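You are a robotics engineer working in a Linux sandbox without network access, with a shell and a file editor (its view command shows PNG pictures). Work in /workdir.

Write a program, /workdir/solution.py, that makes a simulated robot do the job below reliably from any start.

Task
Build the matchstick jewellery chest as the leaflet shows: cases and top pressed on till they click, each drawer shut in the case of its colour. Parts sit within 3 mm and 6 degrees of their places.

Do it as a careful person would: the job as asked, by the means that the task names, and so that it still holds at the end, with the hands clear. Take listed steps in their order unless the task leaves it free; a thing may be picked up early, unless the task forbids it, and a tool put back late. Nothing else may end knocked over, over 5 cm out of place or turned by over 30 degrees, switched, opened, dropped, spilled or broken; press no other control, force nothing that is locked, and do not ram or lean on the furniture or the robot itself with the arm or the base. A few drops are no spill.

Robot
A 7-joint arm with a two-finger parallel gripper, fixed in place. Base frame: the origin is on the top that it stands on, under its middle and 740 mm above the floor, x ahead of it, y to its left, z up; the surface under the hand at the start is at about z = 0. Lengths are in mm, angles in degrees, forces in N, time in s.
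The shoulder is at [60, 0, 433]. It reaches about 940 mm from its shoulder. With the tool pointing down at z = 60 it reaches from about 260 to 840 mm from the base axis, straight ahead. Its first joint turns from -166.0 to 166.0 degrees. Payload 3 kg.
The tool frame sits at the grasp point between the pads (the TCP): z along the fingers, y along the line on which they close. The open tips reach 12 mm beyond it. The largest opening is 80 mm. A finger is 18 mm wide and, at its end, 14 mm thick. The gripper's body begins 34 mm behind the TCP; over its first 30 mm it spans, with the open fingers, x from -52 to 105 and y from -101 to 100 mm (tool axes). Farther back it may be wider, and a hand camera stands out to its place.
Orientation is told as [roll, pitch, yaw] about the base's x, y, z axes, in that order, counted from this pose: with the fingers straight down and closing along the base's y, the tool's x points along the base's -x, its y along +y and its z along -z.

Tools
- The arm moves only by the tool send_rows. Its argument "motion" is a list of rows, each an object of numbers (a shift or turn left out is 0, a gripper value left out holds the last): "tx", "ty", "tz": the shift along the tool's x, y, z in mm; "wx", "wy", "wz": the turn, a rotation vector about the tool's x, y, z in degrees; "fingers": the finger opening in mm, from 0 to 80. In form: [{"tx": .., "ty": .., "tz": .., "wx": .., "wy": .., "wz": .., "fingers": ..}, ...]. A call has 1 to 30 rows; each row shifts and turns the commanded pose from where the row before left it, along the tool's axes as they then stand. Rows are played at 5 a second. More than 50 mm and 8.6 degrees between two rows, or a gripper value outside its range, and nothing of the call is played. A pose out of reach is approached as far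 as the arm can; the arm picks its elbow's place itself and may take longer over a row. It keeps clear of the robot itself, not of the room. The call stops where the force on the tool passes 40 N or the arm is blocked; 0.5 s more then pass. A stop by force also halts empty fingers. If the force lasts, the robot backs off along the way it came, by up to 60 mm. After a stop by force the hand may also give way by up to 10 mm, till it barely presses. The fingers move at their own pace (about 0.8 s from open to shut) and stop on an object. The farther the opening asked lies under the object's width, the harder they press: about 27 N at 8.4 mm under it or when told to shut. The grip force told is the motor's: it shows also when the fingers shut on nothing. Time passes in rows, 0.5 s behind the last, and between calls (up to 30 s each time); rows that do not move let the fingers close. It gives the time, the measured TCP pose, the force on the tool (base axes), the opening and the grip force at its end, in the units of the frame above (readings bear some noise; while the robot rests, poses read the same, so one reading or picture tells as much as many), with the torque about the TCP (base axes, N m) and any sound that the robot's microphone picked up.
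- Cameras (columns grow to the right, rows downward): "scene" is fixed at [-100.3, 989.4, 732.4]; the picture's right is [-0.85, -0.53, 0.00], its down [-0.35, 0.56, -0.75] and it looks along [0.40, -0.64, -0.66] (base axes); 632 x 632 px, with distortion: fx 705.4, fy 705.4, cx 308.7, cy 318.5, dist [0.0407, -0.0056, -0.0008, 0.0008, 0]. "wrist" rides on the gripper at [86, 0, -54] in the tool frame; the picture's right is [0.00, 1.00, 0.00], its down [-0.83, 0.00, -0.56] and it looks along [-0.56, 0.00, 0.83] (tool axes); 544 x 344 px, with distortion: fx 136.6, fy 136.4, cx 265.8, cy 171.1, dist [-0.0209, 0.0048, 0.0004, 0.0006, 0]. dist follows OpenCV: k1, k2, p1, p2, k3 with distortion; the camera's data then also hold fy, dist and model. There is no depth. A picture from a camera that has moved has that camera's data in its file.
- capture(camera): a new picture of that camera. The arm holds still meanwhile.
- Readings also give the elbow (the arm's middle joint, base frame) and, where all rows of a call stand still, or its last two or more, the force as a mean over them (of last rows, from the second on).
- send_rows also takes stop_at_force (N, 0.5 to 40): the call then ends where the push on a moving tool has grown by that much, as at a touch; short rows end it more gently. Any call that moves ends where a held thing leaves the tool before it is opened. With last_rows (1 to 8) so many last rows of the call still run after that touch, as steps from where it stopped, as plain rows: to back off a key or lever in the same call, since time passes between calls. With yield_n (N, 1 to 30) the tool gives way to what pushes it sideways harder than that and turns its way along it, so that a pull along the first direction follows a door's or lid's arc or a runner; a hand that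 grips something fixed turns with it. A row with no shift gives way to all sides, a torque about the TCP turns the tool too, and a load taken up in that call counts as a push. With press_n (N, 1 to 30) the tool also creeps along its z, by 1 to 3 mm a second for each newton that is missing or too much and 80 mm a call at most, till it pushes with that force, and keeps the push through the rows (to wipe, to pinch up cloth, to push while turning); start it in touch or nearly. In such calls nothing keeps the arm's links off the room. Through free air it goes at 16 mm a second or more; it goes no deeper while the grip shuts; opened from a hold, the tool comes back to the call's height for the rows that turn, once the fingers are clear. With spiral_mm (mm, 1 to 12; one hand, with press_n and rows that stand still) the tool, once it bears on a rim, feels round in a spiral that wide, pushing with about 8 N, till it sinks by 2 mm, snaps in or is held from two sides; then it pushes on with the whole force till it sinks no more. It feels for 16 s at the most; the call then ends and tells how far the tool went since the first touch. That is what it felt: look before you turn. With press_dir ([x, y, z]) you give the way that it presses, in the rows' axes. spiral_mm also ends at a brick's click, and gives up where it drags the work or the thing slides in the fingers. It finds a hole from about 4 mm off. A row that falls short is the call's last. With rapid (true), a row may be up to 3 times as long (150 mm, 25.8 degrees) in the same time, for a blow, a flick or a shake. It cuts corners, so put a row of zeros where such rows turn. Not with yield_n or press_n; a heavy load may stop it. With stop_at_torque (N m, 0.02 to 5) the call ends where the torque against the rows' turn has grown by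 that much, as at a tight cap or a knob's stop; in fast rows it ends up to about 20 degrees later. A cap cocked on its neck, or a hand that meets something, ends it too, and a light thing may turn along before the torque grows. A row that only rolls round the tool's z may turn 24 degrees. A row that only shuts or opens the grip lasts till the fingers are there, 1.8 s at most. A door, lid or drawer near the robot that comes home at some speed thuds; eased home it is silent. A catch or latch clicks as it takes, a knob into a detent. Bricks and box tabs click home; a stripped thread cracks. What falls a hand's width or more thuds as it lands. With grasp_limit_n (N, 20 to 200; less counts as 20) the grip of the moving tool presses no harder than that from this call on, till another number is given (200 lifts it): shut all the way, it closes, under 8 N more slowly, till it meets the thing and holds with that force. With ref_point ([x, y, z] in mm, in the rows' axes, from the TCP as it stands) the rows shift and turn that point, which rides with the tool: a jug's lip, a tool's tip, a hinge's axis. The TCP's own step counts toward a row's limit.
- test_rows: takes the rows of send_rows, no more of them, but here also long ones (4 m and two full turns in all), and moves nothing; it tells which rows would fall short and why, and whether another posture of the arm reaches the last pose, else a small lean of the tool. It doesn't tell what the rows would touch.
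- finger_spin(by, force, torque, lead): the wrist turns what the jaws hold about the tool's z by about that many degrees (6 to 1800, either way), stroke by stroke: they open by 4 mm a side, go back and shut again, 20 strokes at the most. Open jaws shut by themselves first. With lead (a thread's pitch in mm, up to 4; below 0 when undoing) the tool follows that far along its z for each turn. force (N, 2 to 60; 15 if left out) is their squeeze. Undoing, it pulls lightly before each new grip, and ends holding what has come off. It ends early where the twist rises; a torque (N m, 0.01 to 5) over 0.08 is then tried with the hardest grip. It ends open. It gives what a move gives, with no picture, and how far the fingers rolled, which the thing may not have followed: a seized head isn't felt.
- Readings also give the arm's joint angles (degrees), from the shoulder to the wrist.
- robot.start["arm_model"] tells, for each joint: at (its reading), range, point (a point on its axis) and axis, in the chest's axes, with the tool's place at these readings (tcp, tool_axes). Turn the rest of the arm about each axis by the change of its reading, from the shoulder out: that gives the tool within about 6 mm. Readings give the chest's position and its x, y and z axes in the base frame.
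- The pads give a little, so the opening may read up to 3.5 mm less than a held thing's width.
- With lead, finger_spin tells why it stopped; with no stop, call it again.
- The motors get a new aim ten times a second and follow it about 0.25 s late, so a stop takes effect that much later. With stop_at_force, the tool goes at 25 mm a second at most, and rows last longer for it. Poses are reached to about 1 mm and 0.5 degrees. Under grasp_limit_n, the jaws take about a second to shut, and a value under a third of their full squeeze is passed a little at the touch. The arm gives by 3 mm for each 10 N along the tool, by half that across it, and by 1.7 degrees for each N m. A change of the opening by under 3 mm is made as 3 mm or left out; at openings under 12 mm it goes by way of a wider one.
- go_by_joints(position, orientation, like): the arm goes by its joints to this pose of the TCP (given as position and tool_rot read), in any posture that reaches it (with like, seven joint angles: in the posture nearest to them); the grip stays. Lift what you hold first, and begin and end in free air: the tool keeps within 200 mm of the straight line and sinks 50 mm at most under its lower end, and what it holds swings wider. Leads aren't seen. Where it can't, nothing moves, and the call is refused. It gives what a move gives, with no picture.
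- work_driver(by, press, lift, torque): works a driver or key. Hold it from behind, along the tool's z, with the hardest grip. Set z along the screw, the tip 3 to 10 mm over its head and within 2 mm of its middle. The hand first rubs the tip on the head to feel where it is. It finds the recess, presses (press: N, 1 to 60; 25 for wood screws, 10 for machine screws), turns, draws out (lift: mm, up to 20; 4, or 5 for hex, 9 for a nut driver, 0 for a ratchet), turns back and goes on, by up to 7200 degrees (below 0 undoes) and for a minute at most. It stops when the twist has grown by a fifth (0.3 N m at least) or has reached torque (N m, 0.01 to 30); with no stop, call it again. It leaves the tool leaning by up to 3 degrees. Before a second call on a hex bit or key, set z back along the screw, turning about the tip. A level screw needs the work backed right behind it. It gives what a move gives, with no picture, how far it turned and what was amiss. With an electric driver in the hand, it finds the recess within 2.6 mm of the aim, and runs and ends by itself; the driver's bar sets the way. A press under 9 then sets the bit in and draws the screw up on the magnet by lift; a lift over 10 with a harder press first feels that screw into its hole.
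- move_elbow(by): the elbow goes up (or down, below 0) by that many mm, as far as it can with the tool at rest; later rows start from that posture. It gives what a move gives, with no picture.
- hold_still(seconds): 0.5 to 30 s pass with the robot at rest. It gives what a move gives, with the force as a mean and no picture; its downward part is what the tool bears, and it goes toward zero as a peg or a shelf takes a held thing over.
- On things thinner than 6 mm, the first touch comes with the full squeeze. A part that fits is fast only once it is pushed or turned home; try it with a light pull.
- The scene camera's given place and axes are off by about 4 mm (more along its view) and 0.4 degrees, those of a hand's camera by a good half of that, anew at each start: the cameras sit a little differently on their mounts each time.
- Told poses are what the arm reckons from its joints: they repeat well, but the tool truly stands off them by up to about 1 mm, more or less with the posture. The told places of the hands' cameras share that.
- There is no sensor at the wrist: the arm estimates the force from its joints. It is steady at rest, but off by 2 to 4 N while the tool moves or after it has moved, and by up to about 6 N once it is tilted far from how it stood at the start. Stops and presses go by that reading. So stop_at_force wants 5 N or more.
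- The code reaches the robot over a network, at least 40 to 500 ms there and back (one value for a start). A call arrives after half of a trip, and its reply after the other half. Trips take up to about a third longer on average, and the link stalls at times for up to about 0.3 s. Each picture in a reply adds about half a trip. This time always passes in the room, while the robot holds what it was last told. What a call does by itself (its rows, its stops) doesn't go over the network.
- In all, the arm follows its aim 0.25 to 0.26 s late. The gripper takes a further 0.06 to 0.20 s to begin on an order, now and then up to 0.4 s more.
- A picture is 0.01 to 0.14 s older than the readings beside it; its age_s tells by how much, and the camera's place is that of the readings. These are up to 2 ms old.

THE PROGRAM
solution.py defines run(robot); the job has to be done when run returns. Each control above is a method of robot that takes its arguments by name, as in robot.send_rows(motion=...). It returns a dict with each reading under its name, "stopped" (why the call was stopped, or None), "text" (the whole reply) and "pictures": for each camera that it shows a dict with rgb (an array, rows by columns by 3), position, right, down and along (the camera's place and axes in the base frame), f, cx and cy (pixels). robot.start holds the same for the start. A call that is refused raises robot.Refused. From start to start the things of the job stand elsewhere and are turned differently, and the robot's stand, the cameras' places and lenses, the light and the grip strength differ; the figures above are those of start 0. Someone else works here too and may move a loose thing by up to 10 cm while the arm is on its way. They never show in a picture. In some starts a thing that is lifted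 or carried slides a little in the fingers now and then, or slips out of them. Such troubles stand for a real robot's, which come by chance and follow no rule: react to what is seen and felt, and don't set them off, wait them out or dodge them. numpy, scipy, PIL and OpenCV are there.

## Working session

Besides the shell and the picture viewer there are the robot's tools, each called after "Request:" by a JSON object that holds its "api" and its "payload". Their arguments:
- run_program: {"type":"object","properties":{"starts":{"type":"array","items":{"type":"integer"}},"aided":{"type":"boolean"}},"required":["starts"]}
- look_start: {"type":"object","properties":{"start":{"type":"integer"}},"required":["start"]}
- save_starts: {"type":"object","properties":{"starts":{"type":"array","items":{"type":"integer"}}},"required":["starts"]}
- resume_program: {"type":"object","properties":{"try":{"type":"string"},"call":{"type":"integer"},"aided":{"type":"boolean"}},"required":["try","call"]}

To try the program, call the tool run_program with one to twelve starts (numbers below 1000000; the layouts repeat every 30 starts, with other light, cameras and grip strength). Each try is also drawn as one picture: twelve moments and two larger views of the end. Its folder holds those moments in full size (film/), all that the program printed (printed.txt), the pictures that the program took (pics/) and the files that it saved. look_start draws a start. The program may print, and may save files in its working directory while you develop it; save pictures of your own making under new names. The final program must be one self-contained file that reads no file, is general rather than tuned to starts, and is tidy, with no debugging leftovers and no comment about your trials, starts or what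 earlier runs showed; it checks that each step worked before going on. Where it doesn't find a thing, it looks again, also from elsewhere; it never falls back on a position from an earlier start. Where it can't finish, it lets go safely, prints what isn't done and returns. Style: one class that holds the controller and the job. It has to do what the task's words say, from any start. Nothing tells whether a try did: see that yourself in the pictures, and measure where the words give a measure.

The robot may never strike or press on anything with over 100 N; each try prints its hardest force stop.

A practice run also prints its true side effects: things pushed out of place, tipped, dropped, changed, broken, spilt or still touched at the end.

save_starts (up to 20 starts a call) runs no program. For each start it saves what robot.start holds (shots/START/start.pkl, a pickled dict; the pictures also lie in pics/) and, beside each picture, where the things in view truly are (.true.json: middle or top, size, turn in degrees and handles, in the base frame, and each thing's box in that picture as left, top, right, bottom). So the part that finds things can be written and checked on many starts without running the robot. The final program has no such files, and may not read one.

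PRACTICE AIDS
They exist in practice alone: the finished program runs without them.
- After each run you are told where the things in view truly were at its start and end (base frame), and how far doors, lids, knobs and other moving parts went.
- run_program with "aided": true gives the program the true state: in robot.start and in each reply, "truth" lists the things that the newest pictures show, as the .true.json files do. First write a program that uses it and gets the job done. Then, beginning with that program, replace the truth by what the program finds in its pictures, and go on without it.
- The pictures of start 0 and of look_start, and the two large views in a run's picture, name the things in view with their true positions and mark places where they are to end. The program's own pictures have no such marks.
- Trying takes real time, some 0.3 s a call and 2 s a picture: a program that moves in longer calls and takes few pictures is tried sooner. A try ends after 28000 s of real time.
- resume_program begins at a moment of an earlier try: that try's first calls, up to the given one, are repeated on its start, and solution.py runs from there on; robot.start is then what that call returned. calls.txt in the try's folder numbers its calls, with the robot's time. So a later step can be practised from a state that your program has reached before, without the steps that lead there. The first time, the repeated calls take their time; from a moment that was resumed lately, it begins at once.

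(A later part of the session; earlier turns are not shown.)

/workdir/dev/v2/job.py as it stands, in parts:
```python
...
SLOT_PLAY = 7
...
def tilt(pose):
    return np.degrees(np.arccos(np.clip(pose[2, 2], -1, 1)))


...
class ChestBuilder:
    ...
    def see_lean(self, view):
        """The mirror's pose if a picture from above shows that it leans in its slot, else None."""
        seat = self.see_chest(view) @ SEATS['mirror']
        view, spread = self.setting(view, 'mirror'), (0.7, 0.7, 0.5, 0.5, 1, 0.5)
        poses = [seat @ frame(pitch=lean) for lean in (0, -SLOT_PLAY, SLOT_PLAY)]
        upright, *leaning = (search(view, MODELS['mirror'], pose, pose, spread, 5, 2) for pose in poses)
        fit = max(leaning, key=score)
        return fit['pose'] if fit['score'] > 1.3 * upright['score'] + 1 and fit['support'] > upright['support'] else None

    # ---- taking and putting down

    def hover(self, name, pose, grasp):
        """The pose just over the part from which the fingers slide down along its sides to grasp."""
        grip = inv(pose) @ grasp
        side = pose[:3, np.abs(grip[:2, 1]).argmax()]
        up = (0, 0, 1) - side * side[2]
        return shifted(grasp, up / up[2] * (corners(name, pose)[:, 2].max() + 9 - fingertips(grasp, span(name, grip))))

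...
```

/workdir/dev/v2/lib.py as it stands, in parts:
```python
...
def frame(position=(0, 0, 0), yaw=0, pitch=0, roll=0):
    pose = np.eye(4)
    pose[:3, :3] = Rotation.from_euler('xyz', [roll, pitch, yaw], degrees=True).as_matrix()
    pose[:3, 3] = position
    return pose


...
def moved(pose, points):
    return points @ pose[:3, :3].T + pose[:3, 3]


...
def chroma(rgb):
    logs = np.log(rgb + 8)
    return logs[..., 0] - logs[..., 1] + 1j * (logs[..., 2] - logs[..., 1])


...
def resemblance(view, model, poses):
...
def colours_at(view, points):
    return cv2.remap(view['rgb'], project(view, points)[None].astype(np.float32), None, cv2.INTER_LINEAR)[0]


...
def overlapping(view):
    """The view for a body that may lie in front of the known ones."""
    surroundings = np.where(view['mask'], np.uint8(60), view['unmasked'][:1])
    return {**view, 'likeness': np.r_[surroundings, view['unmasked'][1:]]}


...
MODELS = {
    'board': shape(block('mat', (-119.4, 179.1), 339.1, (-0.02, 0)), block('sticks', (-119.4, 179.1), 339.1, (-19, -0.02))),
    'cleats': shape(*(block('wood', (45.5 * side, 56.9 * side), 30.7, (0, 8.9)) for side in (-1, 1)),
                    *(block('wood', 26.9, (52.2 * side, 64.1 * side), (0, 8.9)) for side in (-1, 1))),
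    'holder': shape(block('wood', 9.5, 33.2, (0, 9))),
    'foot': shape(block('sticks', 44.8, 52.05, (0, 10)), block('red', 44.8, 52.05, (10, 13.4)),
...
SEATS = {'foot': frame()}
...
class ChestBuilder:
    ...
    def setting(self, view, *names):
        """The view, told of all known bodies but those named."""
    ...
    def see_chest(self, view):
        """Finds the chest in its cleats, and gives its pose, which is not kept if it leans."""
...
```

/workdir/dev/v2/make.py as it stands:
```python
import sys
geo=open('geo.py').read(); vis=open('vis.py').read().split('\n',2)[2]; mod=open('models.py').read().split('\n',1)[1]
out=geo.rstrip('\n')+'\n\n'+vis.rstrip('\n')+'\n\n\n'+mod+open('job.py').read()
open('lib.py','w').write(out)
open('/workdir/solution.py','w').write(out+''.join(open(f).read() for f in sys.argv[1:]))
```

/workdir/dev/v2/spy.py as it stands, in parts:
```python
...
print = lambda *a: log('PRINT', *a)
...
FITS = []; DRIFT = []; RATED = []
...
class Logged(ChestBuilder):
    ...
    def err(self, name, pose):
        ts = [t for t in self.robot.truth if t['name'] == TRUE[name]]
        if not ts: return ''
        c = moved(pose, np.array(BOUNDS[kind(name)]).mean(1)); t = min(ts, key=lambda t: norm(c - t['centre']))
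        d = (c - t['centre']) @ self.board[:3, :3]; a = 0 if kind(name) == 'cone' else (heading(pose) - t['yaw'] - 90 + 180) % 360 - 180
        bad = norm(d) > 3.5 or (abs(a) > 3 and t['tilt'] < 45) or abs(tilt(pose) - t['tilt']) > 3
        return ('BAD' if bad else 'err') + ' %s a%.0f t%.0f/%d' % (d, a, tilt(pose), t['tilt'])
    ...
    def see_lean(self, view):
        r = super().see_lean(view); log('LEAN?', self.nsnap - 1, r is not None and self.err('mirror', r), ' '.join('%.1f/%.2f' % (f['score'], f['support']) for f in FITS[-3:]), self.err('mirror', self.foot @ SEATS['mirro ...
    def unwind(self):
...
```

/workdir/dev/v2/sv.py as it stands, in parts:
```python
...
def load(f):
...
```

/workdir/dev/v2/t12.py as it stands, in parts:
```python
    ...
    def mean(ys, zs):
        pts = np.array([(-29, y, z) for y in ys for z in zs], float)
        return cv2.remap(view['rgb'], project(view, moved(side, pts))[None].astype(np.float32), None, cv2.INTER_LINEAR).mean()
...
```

View /workdir/tmp/a.png

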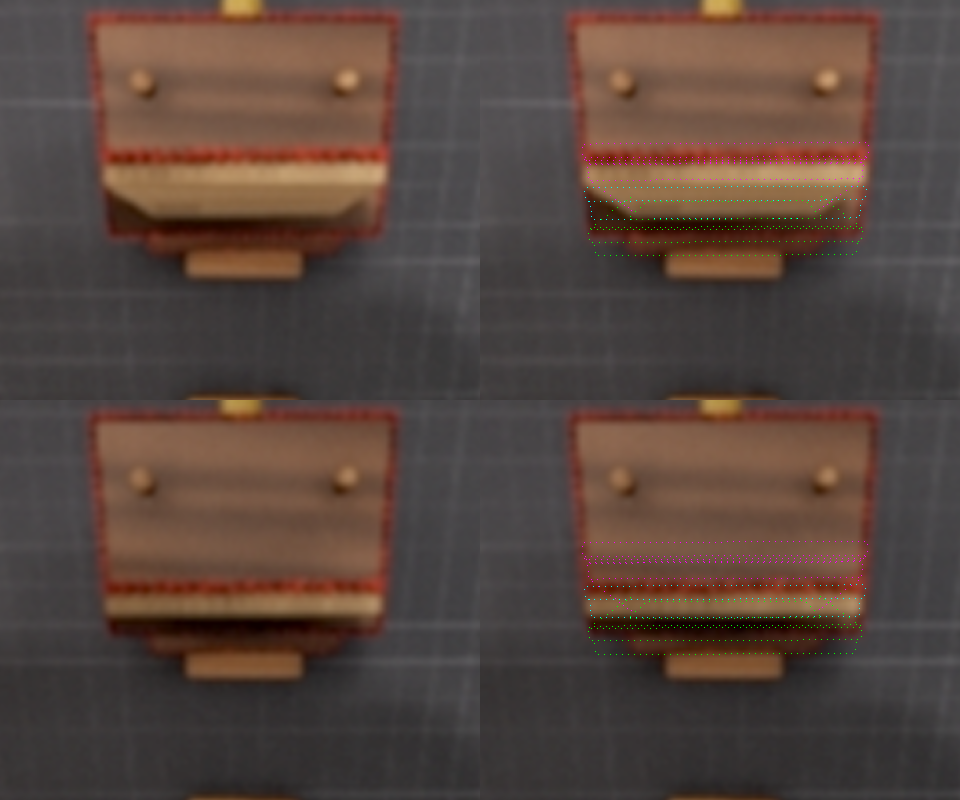

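```bash
cd /workdir/dev/v2; export OMP_NUM_THREADS=1; cat > t56.py <<'E'
import lib,sys
from sv import *
np.set_printoptions(suppress=True,precision=2,linewidth=220)
leans=np.arange(-10,11,1)
print(leans)
for f in sys.argv[1:]:
    b,v,s=load(f); seat=b.see_chest(v)@SEATS['mirror']; w=b.setting(v,'mirror')
    poses=np.array([seat@frame(pitch=l) for l in leans])
    r=resemblance(overlapping(w),MODELS['mirror'],poses)
    strip=np.array([(-1.7,y,64) for y in range(-24,25,2)],float); wood=strip+(3.3,0,-2.7)
    red=np.array([(colours_at(v,moved(p,strip))@(1,-1,0)).mean() for p in poses])
    ch=np.array([chroma(colours_at(v,moved(p,strip))).real.mean()-chroma(colours_at(v,moved(p,wood))).real.mean() for p in poses])
    print(f[14:40]); print(r); print(red.round()); print(ch)
E
python t56.py /workdir/runs/049_start1069/snap_119* /workdir/runs/049_start1069/snap_125*
```

```text
[-10  -9  -8  -7  -6  -5  -4  -3  -2  -1   0   1   2   3   4   5   6   7   8   9  10]
049_start1069/snap_119_wri
[0.67 0.74 0.8  0.8  0.73 0.65 0.53 0.43 0.42 0.45 0.47 0.49 0.47 0.42 0.42 0.48 0.51 0.54 0.51 0.48 0.44]
[32. 38. 54. 77. 79. 59. 45. 42. 41. 40. 39. 37. 33. 28. 21. 19. 27. 35. 34. 29. 29.]
[-0.69 -0.44  0.13  0.56  0.78  0.28 -0.01 -0.05 -0.06 -0.03 -0.02 -0.06 -0.26 -0.48 -0.52 -0.13  0.23  0.31  0.21  0.23  0.23]
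049_start1069/snap_125_wri
[0.55 0.55 0.54 0.56 0.58 0.48 0.52 0.59 0.7  0.75 0.71 0.6  0.47 0.37 0.34 0.44 0.54 0.52 0.5  0.47 0.43]
[28. 30. 32. 33. 32. 30. 28. 30. 42. 59. 62. 48. 39. 34. 25. 16. 13. 17. 20. 21. 22.]
[-0.02 -0.    0.   -0.   -0.08 -0.3  -0.64 -0.53  0.05  0.58  0.7   0.23 -0.09 -0.39 -0.47 -0.27  0.13  0.25  0.06  0.05  0.2 ]
```

```bash
cd /workdir/dev/v2; export OMP_NUM_THREADS=1; python - <<'E'
s=open('job.py').read()
a=s.index("        view, spread = self.setting(view, 'mirror'), (0.7")
b=s.index("    # ---- taking and putting down")
s=s[:a]+"""        leans = np.arange(-SLOT_PLAY, SLOT_PLAY + 1)
        poses = np.array([seat @ frame(pitch=lean) for lean in leans])
        looks = resemblance(overlapping(self.setting(view, 'mirror')), MODELS['mirror'], poses)
        return poses[looks.argmax()] if looks.max() > looks[np.abs(leans) < 5].max() + 0.1 else None

"""+s[b:]
open('job.py','w').write(s)
s=open('spy.py').read()
s=s.replace("""' '.join('%.1f/%.2f' % (f['score'], f['support']) for f in FITS[-3:]), self.err('mirror', self.foot @ SEATS['mirror'])); return r""","""(100 * resemblance(overlapping(self.setting(view, 'mirror')), MODELS['mirror'], np.array([self.foot @ SEATS['mirror'] @ frame(pitch=l) for l in range(-7, 8)]))).astype(int), self.err('mirror', self.foot @ SEATS['mirror'])); return r""")
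open('spy.py','w').write(s)
E
python make.py spy.py; python - <<'E'
from sv import *
for f in sorted(glob.glob('/workdir/runs/049_start1069/snap_1[12][95]*look*')):
    b,v,s=load(f); r=b.see_lean(v); print(f, r is not None and tilt(r))
E
```

```text
/workdir/runs/049_start1069/snap_119_wrist_look_down_on.pkl 6.999306134676169
/workdir/runs/049_start1069/snap_125_wrist_look_down_on.pkl False
```

Request:
{"api": "run_program", "payload": {"starts": [1021,1029,1022,1023,1024,1025], "aided": true}}

```text
start 1021: the program ran to its end; ended at 957 s after 565 calls; force stops 0; side effects: none; picture: runs/050_start1021/film.png
truly, at the start (base frame, mm): red little drawer middle [359.0, -34.0, 36.0], turned -135.0 degrees; green little drawer middle [360.0, 107.0, 36.0], turned -135.0 degrees; blue little drawer middle [289.0, 36.0, 36.0], turned -135.0 degrees; yellow little drawer middle [430.0, 36.0, 36.0], turned -135.0 degrees; little mirror middle [604.0, 68.0, 60.0], turned -135.0 degrees; ring cone middle [424.0, -106.0, 45.0], turned -135.0 degrees; ring cone middle [385.0, -145.0, 45.0], turned -135.0 degrees; red drawer case middle [666.0, 401.0, 44.0], turned -135.0 degrees; green drawer case middle [673.0, 225.0, 44.0], turned -135.0 degrees; blue drawer case middle [581.0, 317.0, 44.0], turned -135.0 degrees; yellow drawer case middle [758.0, 310.0, 44.0], turned -135.0 degrees; chest top middle [488.0, -43.0, 40.0], turned -135.0 degrees; chest foot middle [503.0, 168.0, 36.0], turned -135.0 degrees; drawer work board middle [525.0, 147.0, 19.0], turned -135.0 degrees; jewellery chest leaflet middle [747.0, -15.0, 133.0], turned -137.0 degrees
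truly, at the end (base frame, mm): red little drawer middle [498.0, 174.0, 58.0], turned -135.0 degrees; green little drawer middle [498.0, 174.0, 88.0], turned -135.0 degrees; blue little drawer middle [498.0, 174.0, 118.0], turned -135.0 degrees; yellow little drawer middle [498.0, 174.0, 148.0], turned -135.0 degrees; little mirror middle [517.0, 155.0, 202.0], turned -135.0 degrees; ring cone middle [515.0, 195.0, 194.0], turned -71.0 degrees; ring cone middle [477.0, 158.0, 194.0], turned 43.0 degrees; red drawer case middle [504.0, 168.0, 58.0], turned -135.0 degrees; green drawer case middle [504.0, 168.0, 88.0], turned -135.0 degrees; blue drawer case middle [504.0, 168.0, 118.0], turned -135.0 degrees; yellow drawer case middle [504.0, 168.0, 148.0], turned -135.0 degrees; chest top middle [504.0, 168.0, 174.0], turned -135.0 degrees; chest foot middle [504.0, 168.0, 36.0], turned -135.0 degrees; drawer work board middle [525.0, 147.0, 19.0], turned -135.0 degrees; jewellery chest leaflet middle [747.0, -15.0, 133.0], turned -137.0 degrees

start 1029: the program ran to its end; ended at 1058 s after 587 calls; force stops 0; side effects: none; picture: runs/050_start1029/film.png
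truly, at the start (base frame, mm): red little drawer middle [230.0, -228.0, 36.0], turned 180.0 degrees; green little drawer middle [330.0, -128.0, 36.0], turned 180.0 degrees; blue little drawer middle [230.0, -128.0, 36.0], turned 180.0 degrees; yellow little drawer middle [330.0, -228.0, 36.0], turned 180.0 degrees; little mirror middle [475.0, -329.0, 60.0], turned 180.0 degrees; ring cone middle [225.0, -325.0, 45.0], turned 180.0 degrees; ring cone middle [170.0, -325.0, 45.0], turned 180.0 degrees; red drawer case middle [755.0, -137.0, 44.0], turned 180.0 degrees; green drawer case middle [635.0, -267.0, 44.0], turned 180.0 degrees; blue drawer case middle [635.0, -137.0, 44.0], turned 180.0 degrees; yellow drawer case middle [755.0, -267.0, 44.0], turned 180.0 degrees; chest top middle [315.0, -325.0, 40.0], turned 180.0 degrees; chest foot middle [475.0, -187.0, 36.0], turned 180.0 degrees; drawer work board middle [475.0, -217.0, 19.0], turned 180.0 degrees
truly, at the end (base frame, mm): red little drawer middle [475.0, -179.0, 58.0], turned 180.0 degrees; green little drawer middle [475.0, -179.0, 88.0], turned 180.0 degrees; blue little drawer middle [476.0, -179.0, 118.0], turned 180.0 degrees; yellow little drawer middle [476.0, -179.0, 148.0], turned 180.0 degrees; little mirror middle [476.0, -206.0, 202.0], turned 180.0 degrees; ring cone middle [448.0, -176.0, 194.0], turned -100.0 degrees; ring cone middle [503.0, -176.0, 194.0], turned 46.0 degrees; red drawer case middle [475.0, -187.0, 58.0], turned 180.0 degrees; green drawer case middle [475.0, -187.0, 88.0], turned 180.0 degrees; blue drawer case middle [475.0, -187.0, 118.0], turned 180.0 degrees; yellow drawer case middle [475.0, -187.0, 148.0], turned 180.0 degrees; chest top middle [475.0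, -187.0, 174.0], turned 180.0 degrees; chest foot middle [475.0, -187.0, 36.0], turned 180.0 degrees; drawer work board middle [475.0, -217.0, 19.0], turned 180.0 degrees; jewellery chest leaflet middle [515.0, -497.0, 133.0], turned -180.0 degrees

start 1022: the program ran to its end; ended at 849 s after 546 calls; force stops 0; side effects: none; picture: runs/050_start1022/film.png
truly, at the start (base frame, mm): red little drawer middle [328.0, 230.0, 36.0], turned -90.0 degrees; green little drawer middle [228.0, 330.0, 36.0], turned -90.0 degrees; blue little drawer middle [228.0, 230.0, 36.0], turned -90.0 degrees; yellow little drawer middle [328.0, 330.0, 36.0], turned -90.0 degrees; little mirror middle [429.0, 475.0, 60.0], turned -90.0 degrees; ring cone middle [425.0, 225.0, 45.0], turned -90.0 degrees; ring cone middle [425.0, 170.0, 45.0], turned -90.0 degrees; red drawer case middle [237.0, 755.0, 44.0], turned -90.0 degrees; green drawer case middle [367.0, 635.0, 44.0], turned -90.0 degrees; blue drawer case middle [237.0, 635.0, 44.0], turned -90.0 degrees; yellow drawer case middle [367.0, 755.0, 44.0], turned -90.0 degrees; chest top middle [425.0, 315.0, 40.0], turned -90.0 degrees; chest foot middle [287.0, 475.0, 36.0], turned -90.0 degrees; drawer work board middle [317.0, 475.0, 19.0], turned -90.0 degrees
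truly, at the end (base frame, mm): red little drawer middle [279.0, 475.0, 58.0], turned -90.0 degrees; green little drawer middle [278.0, 475.0, 88.0], turned -89.0 degrees; blue little drawer middle [278.0, 476.0, 118.0], turned -89.0 degrees; yellow little drawer middle [279.0, 475.0, 148.0], turned -89.0 degrees; little mirror middle [306.0, 475.0, 202.0], turned -89.0 degrees; ring cone middle [276.0, 448.0, 194.0], turned -27.0 degrees; ring cone middle [275.0, 502.0, 194.0], turned 132.0 degrees; red drawer case middle [287.0, 475.0, 58.0], turned -90.0 degrees; green drawer case middle [287.0, 475.0, 88.0], turned -90.0 degrees; blue drawer case middle [287.0, 475.0, 118.0], turned -90.0 degrees; yellow drawer case middle [287.0, 475.0, 148.0], turned -89.0 degrees; chest top middle [287.0, 475.0, 174.0], turned -89.0 degrees; chest foot middle [287.0, 475.0, 36.0], turned -90.0 degrees; drawer work board middle [317.0, 475.0, 19.0], turned -90.0 degrees; jewellery chest leaflet middle [587.0, 475.0, 133.0], turned -90.0 degrees

start 1023: the program ran to its end; ended at 1003 s after 563 calls; force stops 0; side effects: none; picture: runs/050_start1023/film.png
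truly, at the start (base frame, mm): red little drawer middle [328.0, 180.0, 36.0], turned -90.0 degrees; green little drawer middle [228.0, 280.0, 36.0], turned -90.0 degrees; blue little drawer middle [228.0, 180.0, 36.0], turned -90.0 degrees; yellow little drawer middle [328.0, 280.0, 36.0], turned -90.0 degrees; little mirror middle [429.0, 425.0, 60.0], turned -90.0 degrees; ring cone middle [425.0, 175.0, 45.0], turned -90.0 degrees; ring cone middle [425.0, 120.0, 45.0], turned -90.0 degrees; red drawer case middle [237.0, 705.0, 44.0], turned -90.0 degrees; green drawer case middle [367.0, 585.0, 44.0], turned -90.0 degrees; blue drawer case middle [237.0, 585.0, 44.0], turned -90.0 degrees; yellow drawer case middle [367.0, 705.0, 44.0], turned -90.0 degrees; chest top middle [425.0, 265.0, 40.0], turned -90.0 degrees; jewellery chest leaflet middle [591.0, 348.0, 133.0], turned -90.0 degrees; chest foot middle [287.0, 425.0, 36.0], turned -90.0 degrees; drawer work board middle [317.0, 425.0, 19.0], turned -90.0 degrees
truly, at the end (base frame, mm): red little drawer middle [279.0, 425.0, 58.0], turned -91.0 degrees; green little drawer middle [279.0, 425.0, 88.0], turned -91.0 degrees; blue little drawer middle [279.0, 426.0, 118.0], turned -91.0 degrees; yellow little drawer middle [279.0, 425.0, 148.0], turned -91.0 degrees; little mirror middle [306.0, 425.0, 202.0], turned -91.0 degrees; ring cone middle [275.0, 399.0, 194.0], turned -32.0 degrees; ring cone middle [277.0, 453.0, 194.0], turned 50.0 degrees; red drawer case middle [287.0, 425.0, 58.0], turned -91.0 degrees; green drawer case middle [287.0, 425.0, 88.0], turned -91.0 degrees; blue drawer case middle [287.0, 425.0, 118.0], turned -91.0 degrees; yellow drawer case middle [287.0, 425.0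, 148.0], turned -91.0 degrees; chest top middle [287.0, 425.0, 174.0], turned -91.0 degrees; chest foot middle [287.0, 425.0, 36.0], turned -90.0 degrees; drawer work board middle [317.0, 425.0, 19.0], turned -90.0 degrees; jewellery chest leaflet middle [591.0, 348.0, 133.0], turned -90.0 degrees

start 1024: the program ran to its end; ended at 873 s after 543 calls; force stops 0; side effects: none; picture: runs/050_start1024/film.png
truly, at the start (base frame, mm): red little drawer middle [328.0, 180.0, 36.0], turned -90.0 degrees; green little drawer middle [228.0, 280.0, 36.0], turned -90.0 degrees; blue little drawer middle [228.0, 180.0, 36.0], turned -90.0 degrees; yellow little drawer middle [328.0, 280.0, 36.0], turned -90.0 degrees; little mirror middle [429.0, 425.0, 60.0], turned -90.0 degrees; ring cone middle [425.0, 175.0, 45.0], turned -90.0 degrees; ring cone middle [425.0, 120.0, 45.0], turned -90.0 degrees; red drawer case middle [237.0, 705.0, 44.0], turned -90.0 degrees; green drawer case middle [367.0, 585.0, 44.0], turned -90.0 degrees; blue drawer case middle [237.0, 585.0, 44.0], turned -90.0 degrees; yellow drawer case middle [367.0, 705.0, 44.0], turned -90.0 degrees; chest top middle [425.0, 265.0, 40.0], turned -90.0 degrees; chest foot middle [287.0, 425.0, 36.0], turned -90.0 degrees; drawer work board middle [317.0, 425.0, 19.0], turned -90.0 degrees
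truly, at the end (base frame, mm): red little drawer middle [279.0, 424.0, 58.0], turned -90.0 degrees; green little drawer middle [279.0, 425.0, 88.0], turned -91.0 degrees; blue little drawer middle [279.0, 425.0, 118.0], turned -91.0 degrees; yellow little drawer middle [279.0, 425.0, 148.0], turned -91.0 degrees; little mirror middle [306.0, 425.0, 202.0], turned -90.0 degrees; ring cone middle [276.0, 398.0, 194.0], turned -29.0 degrees; ring cone middle [277.0, 452.0, 194.0], turned 47.0 degrees; red drawer case middle [287.0, 425.0, 58.0], turned -90.0 degrees; green drawer case middle [287.0, 425.0, 88.0], turned -91.0 degrees; blue drawer case middle [287.0, 425.0, 118.0], turned -91.0 degrees; yellow drawer case middle [287.0, 425.0, 148.0], turned -91.0 degrees; chest top middle [287.0, 425.0, 174.0], turned -90.0 degrees; chest foot middle [287.0, 425.0, 36.0], turned -90.0 degrees; drawer work board middle [317.0, 425.0, 19.0], turned -90.0 degrees; jewellery chest leaflet middle [589.0, 428.0, 133.0], turned -89.0 degrees

start 1025: the program ran to its end; ended at 1009 s after 600 calls; force stops 0; side effects: none; picture: runs/050_start1025/film.png
truly, at the start (base frame, mm): red little drawer middle [328.0, 180.0, 36.0], turned -90.0 degrees; green little drawer middle [228.0, 280.0, 36.0], turned -90.0 degrees; blue little drawer middle [228.0, 180.0, 36.0], turned -90.0 degrees; yellow little drawer middle [328.0, 280.0, 36.0], turned -90.0 degrees; little mirror middle [429.0, 425.0, 60.0], turned -90.0 degrees; ring cone middle [425.0, 175.0, 45.0], turned -90.0 degrees; ring cone middle [425.0, 120.0, 45.0], turned -90.0 degrees; red drawer case middle [237.0, 705.0, 44.0], turned -90.0 degrees; green drawer case middle [367.0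, 585.0, 44.0], turned -90.0 degrees; blue drawer case middle [237.0, 585.0, 44.0], turned -90.0 degrees; yellow drawer case middle [367.0, 705.0, 44.0], turned -90.0 degrees; chest top middle [425.0, 265.0, 40.0], turned -90.0 degrees; chest foot middle [287.0, 425.0, 36.0], turned -90.0 degrees; drawer work board middle [317.0, 425.0, 19.0], turned -90.0 degrees; jewellery chest leaflet middle [592.0, 414.0, 133.0], turned -88.0 degrees
truly, at the end (base frame, mm): red little drawer middle [278.0, 425.0, 58.0], turned -90.0 degrees; green little drawer middle [278.0, 426.0, 88.0], turned -90.0 degrees; blue little drawer middle [278.0, 425.0, 118.0], turned -90.0 degrees; yellow little drawer middle [278.0, 426.0, 148.0], turned -90.0 degrees; little mirror middle [306.0, 425.0, 202.0], turned -90.0 degrees; ring cone middle [275.0, 452.0, 194.0], turned -18.0 degrees; ring cone middle [276.0, 398.0, 194.0], turned -2.0 degrees; red drawer case middle [287.0, 425.0, 58.0], turned -90.0 degrees; green drawer case middle [287.0, 425.0, 88.0], turned -90.0 degrees; blue drawer case middle [287.0, 425.0, 118.0], turned -90.0 degrees; yellow drawer case middle [287.0, 425.0, 148.0], turned -90.0 degrees; chest top middle [287.0, 425.0, 174.0], turned -90.0 degrees; chest foot middle [287.0, 425.0, 36.0], turned -90.0 degrees; drawer work board middle [317.0, 425.0, 19.0], turned -90.0 degrees; jewellery chest leaflet middle [592.0, 414.0, 133.0], turned -88.0 degrees
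```

```bash
cd /workdir/runs; for d in 050_*; do echo == $d; grep -E "LEAN\?|PRINT|UNWOUND|travel|BAD|END|Traceback|PLACED mirror" $d/log.txt | cut -c1-200; done
```

```text
== 050_start1021
PRINT Trouble: the green drawer slipped out of the fingers.
LEAN? 68 False [52 52 48 46 50 63 73 74 63 46 36 33 42 45 50] err [ 0.8 -0.1 -0.6] a-0 t0/0
PLACED mirror 68 [-0.5  0.2  0.1 -0.3 -0.4  0.1] err [ 1.4 -0.2 -0.4] a-0 t0/0 #490 t837
PRINT The chest is built.
END cpu 207 drift 0.00 0.20
== 050_start1022
LEAN? 67 False [53 55 48 47 55 68 76 74 64 48 38 34 44 51 53] err [-0.3  0.2  0.2] a-0 t0/0
PLACED mirror 67 [-0.4 -0.4 -0.2  0.1 -0.4  0.1] err [0.4 0.1 0.1] a-0 t0/0 #469 t737
PRINT The chest is built.
END cpu 181 drift 0.10 0.37
== 050_start1023
  travel True 4.1s [ -54.3 -144.7   40.2] [ 64.  31. -15. 157. -46. -10. -83.]
  travel True 5.7s [-68.  150.   39.7] [ 66.  46.   7. 112. -13.  23. -96.]
LEAN? 65 False [54 55 50 48 52 66 76 76 66 48 38 37 47 54 51] err [ 0.7 -0.1 -0.3] a0 t0/0
PLACED mirror 65 [-0.2 -0.3  0.  -0.  -0.   0. ] err [ 0.5 -0.9 -0.2] a-0 t0/0 #482 t870
PRINT The chest is built.
END cpu 195 drift 0.10 0.35
== 050_start1024
LEAN? 64 False [54 57 50 50 56 68 75 73 61 48 37 37 45 55 51] err [ 0.7 -0.8 -0.6] a-1 t0/0
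PLACED mirror 64 [-0.5  0.4 -0.2 -0.3 -0.3 -0.1] err [ 1.2 -1.5 -0.6] a-1 t0/0 #469 t765
PRINT The chest is built.
END cpu 187 drift 0.00 0.24
== 050_start1025
PRINT Trouble: the blue drawer slipped out of the fingers.
LEAN? 74 False [52 53 51 47 49 60 72 74 65 49 37 38 45 56 50] err [-0.7  0.6 -0.1] a0 t0/0
PLACED mirror 74 [ 1.8 -0.4  1.1  0.1  0.1  0.1] err [-3.   0.5 -0.1] a0 t0/0 #527 t898
PRINT The chest is built.
END cpu 232 drift 0.00 0.24
== 050_start1029
PRINT Trouble: the red drawer slipped out of the fingers.
LEAN? 70 False [54 48 47 50 59 72 76 71 59 43 36 40 49 51 49] err [ 0.8 -0.8 -1. ] a-0 t0/0
PLACED mirror 70 [-0.5  0.4 -0.3 -0.1 -0.3 -0.1] err [ 1.3 -0.7 -1. ] a-0 t0/0 #512 t929
PRINT The chest is built.
END cpu 209 drift 0.10 0.30
```

```bash
cd /workdir/runs; grep -n -B22 -A22 "PLACED mirror" 050_start1025/log.txt | cut -c1-200
```

```text
124-  held 64  yellow drawer [-0.  0.  0. -0.] 29.2/0.72 29.4/0.72 29.3/0.72 29.3/0.72 29.4/0.72 err [-1.6  0.1 -0.1] a0 t0/0
125-  chest 64 [ 0.2  0.2 -0.2 -0.2] 50.0/0.49 50.2/0.49 
126-  fed (-46.5, 0, 1.3) [-46.4  -0.2   1.1] [ 0.2  0.  -0.4]
127-  held 65  yellow drawer [ 0. -0.  0. -0.] 26.3/0.71 26.4/0.71 26.4/0.71 26.7/0.71 26.4/0.71 err [-1.8  0.2 -0.1] a-0 t0/0
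128-  chest 65 [ 0.1 -0.1 -0.2 -0.2] 53.5/0.50 54.4/0.50 
129-  fed (-40, 0, 1.3) [-39.5   0.    1.1] [-1.5 -0.9 -1.2]
130-  chest 66 [ 0.5  0.3 -0.5 -0.3] 66.7/0.45 69.7/0.46 
131-PLACED yellow drawer 66 [ 0.3 -0.  -0.   0.   0.   0. ] err [-1.9  0.5 -0.5] a-0 t0/0 #478 t828
132-take mirror [ 0.  0. 42.] [ 0.1 15.   0.  90. ] #478 t828
133- hover 67 mirror 1.25/0.55 err [-1.   0.6  0. ] a0 t0/0
134-  SLID 69  mirror [  0.4   0.  -11.   -0.1] 6.5/0.25 25.6/0.61 26.0/0.62 26.0/0.62 10.4/0.34 26.4/0.63 25.9/0.62 26.4/0.63 err [-0.9  0.1  0.8] a-0 t0/0
135-  chest 69 [ 0.1  0.  -0.   0.4] 36.4/0.39 37.2/0.40 
136-  held 70  mirror [ 0.1  0.  -0.  -0. ] 26.0/0.62 6.5/0.25 26.2/0.62 26.3/0.62 10.7/0.34 26.2/0.63 26.5/0.63 err [-0.8  0.2  0.8] a-0 t0/0
137-  chest 70 [ 0.1  0.  -0.1  0.5] 35.8/0.39 40.8/0.43 
138-  held 71  mirror [ 0.1  0.  -0.  -0.1] 22.1/0.55 1.3/0.17 22.2/0.55 22.2/0.55 10.5/0.37 22.2/0.55 22.2/0.55 err [-0.6  0.8  0.8] a-0 t0/0
139-  chest 71 [-0.2 -0.  -0.1  0.4] 34.7/0.37 36.6/0.38 
140-  pushed False [0.7 0.2 0.2] 11N
141-  pushed False [0.7 0.2 0.2] 11N
142-  held 72  mirror [-0.1  0.1  0.   0.3] 21.0/0.57 1.3/0.17 21.7/0.58 21.8/0.58 5.2/0.27 22.5/0.61 22.3/0.60 21.7/0.59 err [-0.8  0.1  1.3] a0 t0/0
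143-  chest 74 [-0.1  0.3 -0.1  0. ] 19.5/0.52 19.5/0.52 
144-LEAN? 74 False [52 53 51 47 49 60 72 74 65 49 37 38 45 56 50] err [-0.7  0.6 -0.1] a0 t0/0
145-  chest 74 [-2.3  0.2 -0.   0.1] 23.4/0.32 27.5/0.36 
146:PLACED mirror 74 [ 1.8 -0.4  1.1  0.1  0.1  0.1] err [-3.   0.5 -0.1] a0 t0/0 #527 t898
147-take left cone [-1.5  0.  18. ] [107.8  40.    0.   19.8] #527 t898
148- hover 75 left cone 1.71/0.76 err [-1.   1.1 -0.4] a0 t0/0
149-  held 76  left cone [-0.1  0.  -0.  -0. ] 2.2/0.61 2.2/0.62 2.2/0.61 2.3/0.59 err [-1.3 -0.3 -0.2] a0 t0/0
150-  chest 76 [-0.3  0.1 -0.1 -0. ] 16.3/0.51 16.8/0.52 
151-  held 77  left cone [-0.  0. -0. -0.] 2.4/0.66 2.5/0.68 2.5/0.66 2.5/0.65 err [-0.9 -0.2 -0.2] a0 t0/0
152-  chest 77 [-0.3  0.1  0.   0.4] 17.1/0.52 18.0/0.54 
153-  pushed False [-0.6  0.5  0.2] 9N
154-  pushed False [-0.6  0.5  0.2] 9N
155-  chest 78 [-0.2  0.2  0.   0.1] 12.4/0.42 11.9/0.41 
156-PLACED left cone 78 [-0.5 -0.2  0.  -0.  -0.   0. ] err [-0.6  0.4 -0.3] a0 t0/0 #563 t952
157-take right cone [-1.5  0.  17.9] [92.4 30.   0.  15.5] #563 t952
158- hover 79 right cone 1.70/0.77 err [-0.5  1.1 -0.4] a0 t0/0
159-  held 80  right cone [ 0.1  0.   0.  -0. ] 3.2/0.65 3.2/0.65 3.2/0.66 3.2/0.66 err [-1.6 -0.3  0.3] a0 t0/0
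160-  chest 80 [ 0.   0.4 -0.1  0.5] 11.0/0.38 11.5/0.39 
161-  held 81  right cone [ 0.  0. -0. -0.] 2.9/0.61 2.9/0.61 2.9/0.61 3.0/0.61 err [-1.   0.5 -0.1] a0 t0/0
162-  chest 81 [-0.1  0.3  0.   0.6] 13.4/0.42 13.5/0.42 
163-  pushed False [0.  0.4 0.4] 7N
164-  pushed False [0.  0.4 0.4] 7N
165-  chest 82 [ 0.1  0.5 -0.1  0.5] 11.6/0.38 17.4/0.38 
166-PLACED right cone 82 [-0.2 -0.2  0.   0.   0.  -0. ] err [-0.9  0.6 -0.4] a0 t0/0 #599 t1004
167-PRINT The chest is built.
168-END cpu 232 drift 0.00 0.24
```

```bash
cd /workdir/dev/v2 && python make.py && cp job.py job_051.py && cp /workdir/solution.py /workdir/dev/solution_051.py && cd /workdir && python -c "
import ast;s=open('solution.py').read();t=ast.parse(s);print([n.name for n in t.body if isinstance(n,ast.ClassDef)], len(s.splitlines()), max(map(len,s.splitlines())))"; grep -nE "open\(|truth|pickle|log\(" solution.py | grep -v np.log; python -m pyflakes solution.py 2>&1 | head; sed -n 1,30p solution.py; grep -n "#" solution.py
```

```text
['ChestBuilder'] 1683 128
python3.13: No module named pyflakes
"""Builds the matchstick jewellery chest: four cases, the top, four drawers, the mirror and two ring cones.

Every part is found by fitting its shape to pictures of the hand's camera. Poses are 4 x 4 matrices in the base frame,
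lengths are in mm, angles in degrees and forces in N.
"""
import contextlib
import itertools

import cv2
import numpy as np
from numpy.linalg import inv, norm
from scipy.sparse import csr_matrix
from scipy.sparse.csgraph import dijkstra
from scipy.spatial import cKDTree
from scipy.spatial.transform import Rotation


# ---- poses and boxes

def frame(position=(0, 0, 0), yaw=0, pitch=0, roll=0):
    pose = np.eye(4)
    pose[:3, :3] = Rotation.from_euler('xyz', [roll, pitch, yaw], degrees=True).as_matrix()
    pose[:3, 3] = position
    return pose


DOWN = np.diag([-1.0, 1.0, -1.0, 1.0])


def tool(position, yaw=0, pitch=0, roll=0):
18:# ---- poses and boxes
85:# ---- shapes made of convex solids, and how to find them in pictures
481:# ---- the things: x points to the back of the chest, z up from a part's underside
553:# For each kind: the best pitch of the tool, and the costs of its yaws and of the points that it may hold.
562:# For each kind: the x of its front, the y of the rim, the z range of the opening, and the turn that looks alike.
569:# Cubes round the forearm: how far from the wrist they lie, and their half sizes.
679:    # ---- the arm
780:    # ---- keeping clear
937:    # ---- seeing
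1245:    # ---- taking and putting down
1468:    # ---- the job
```

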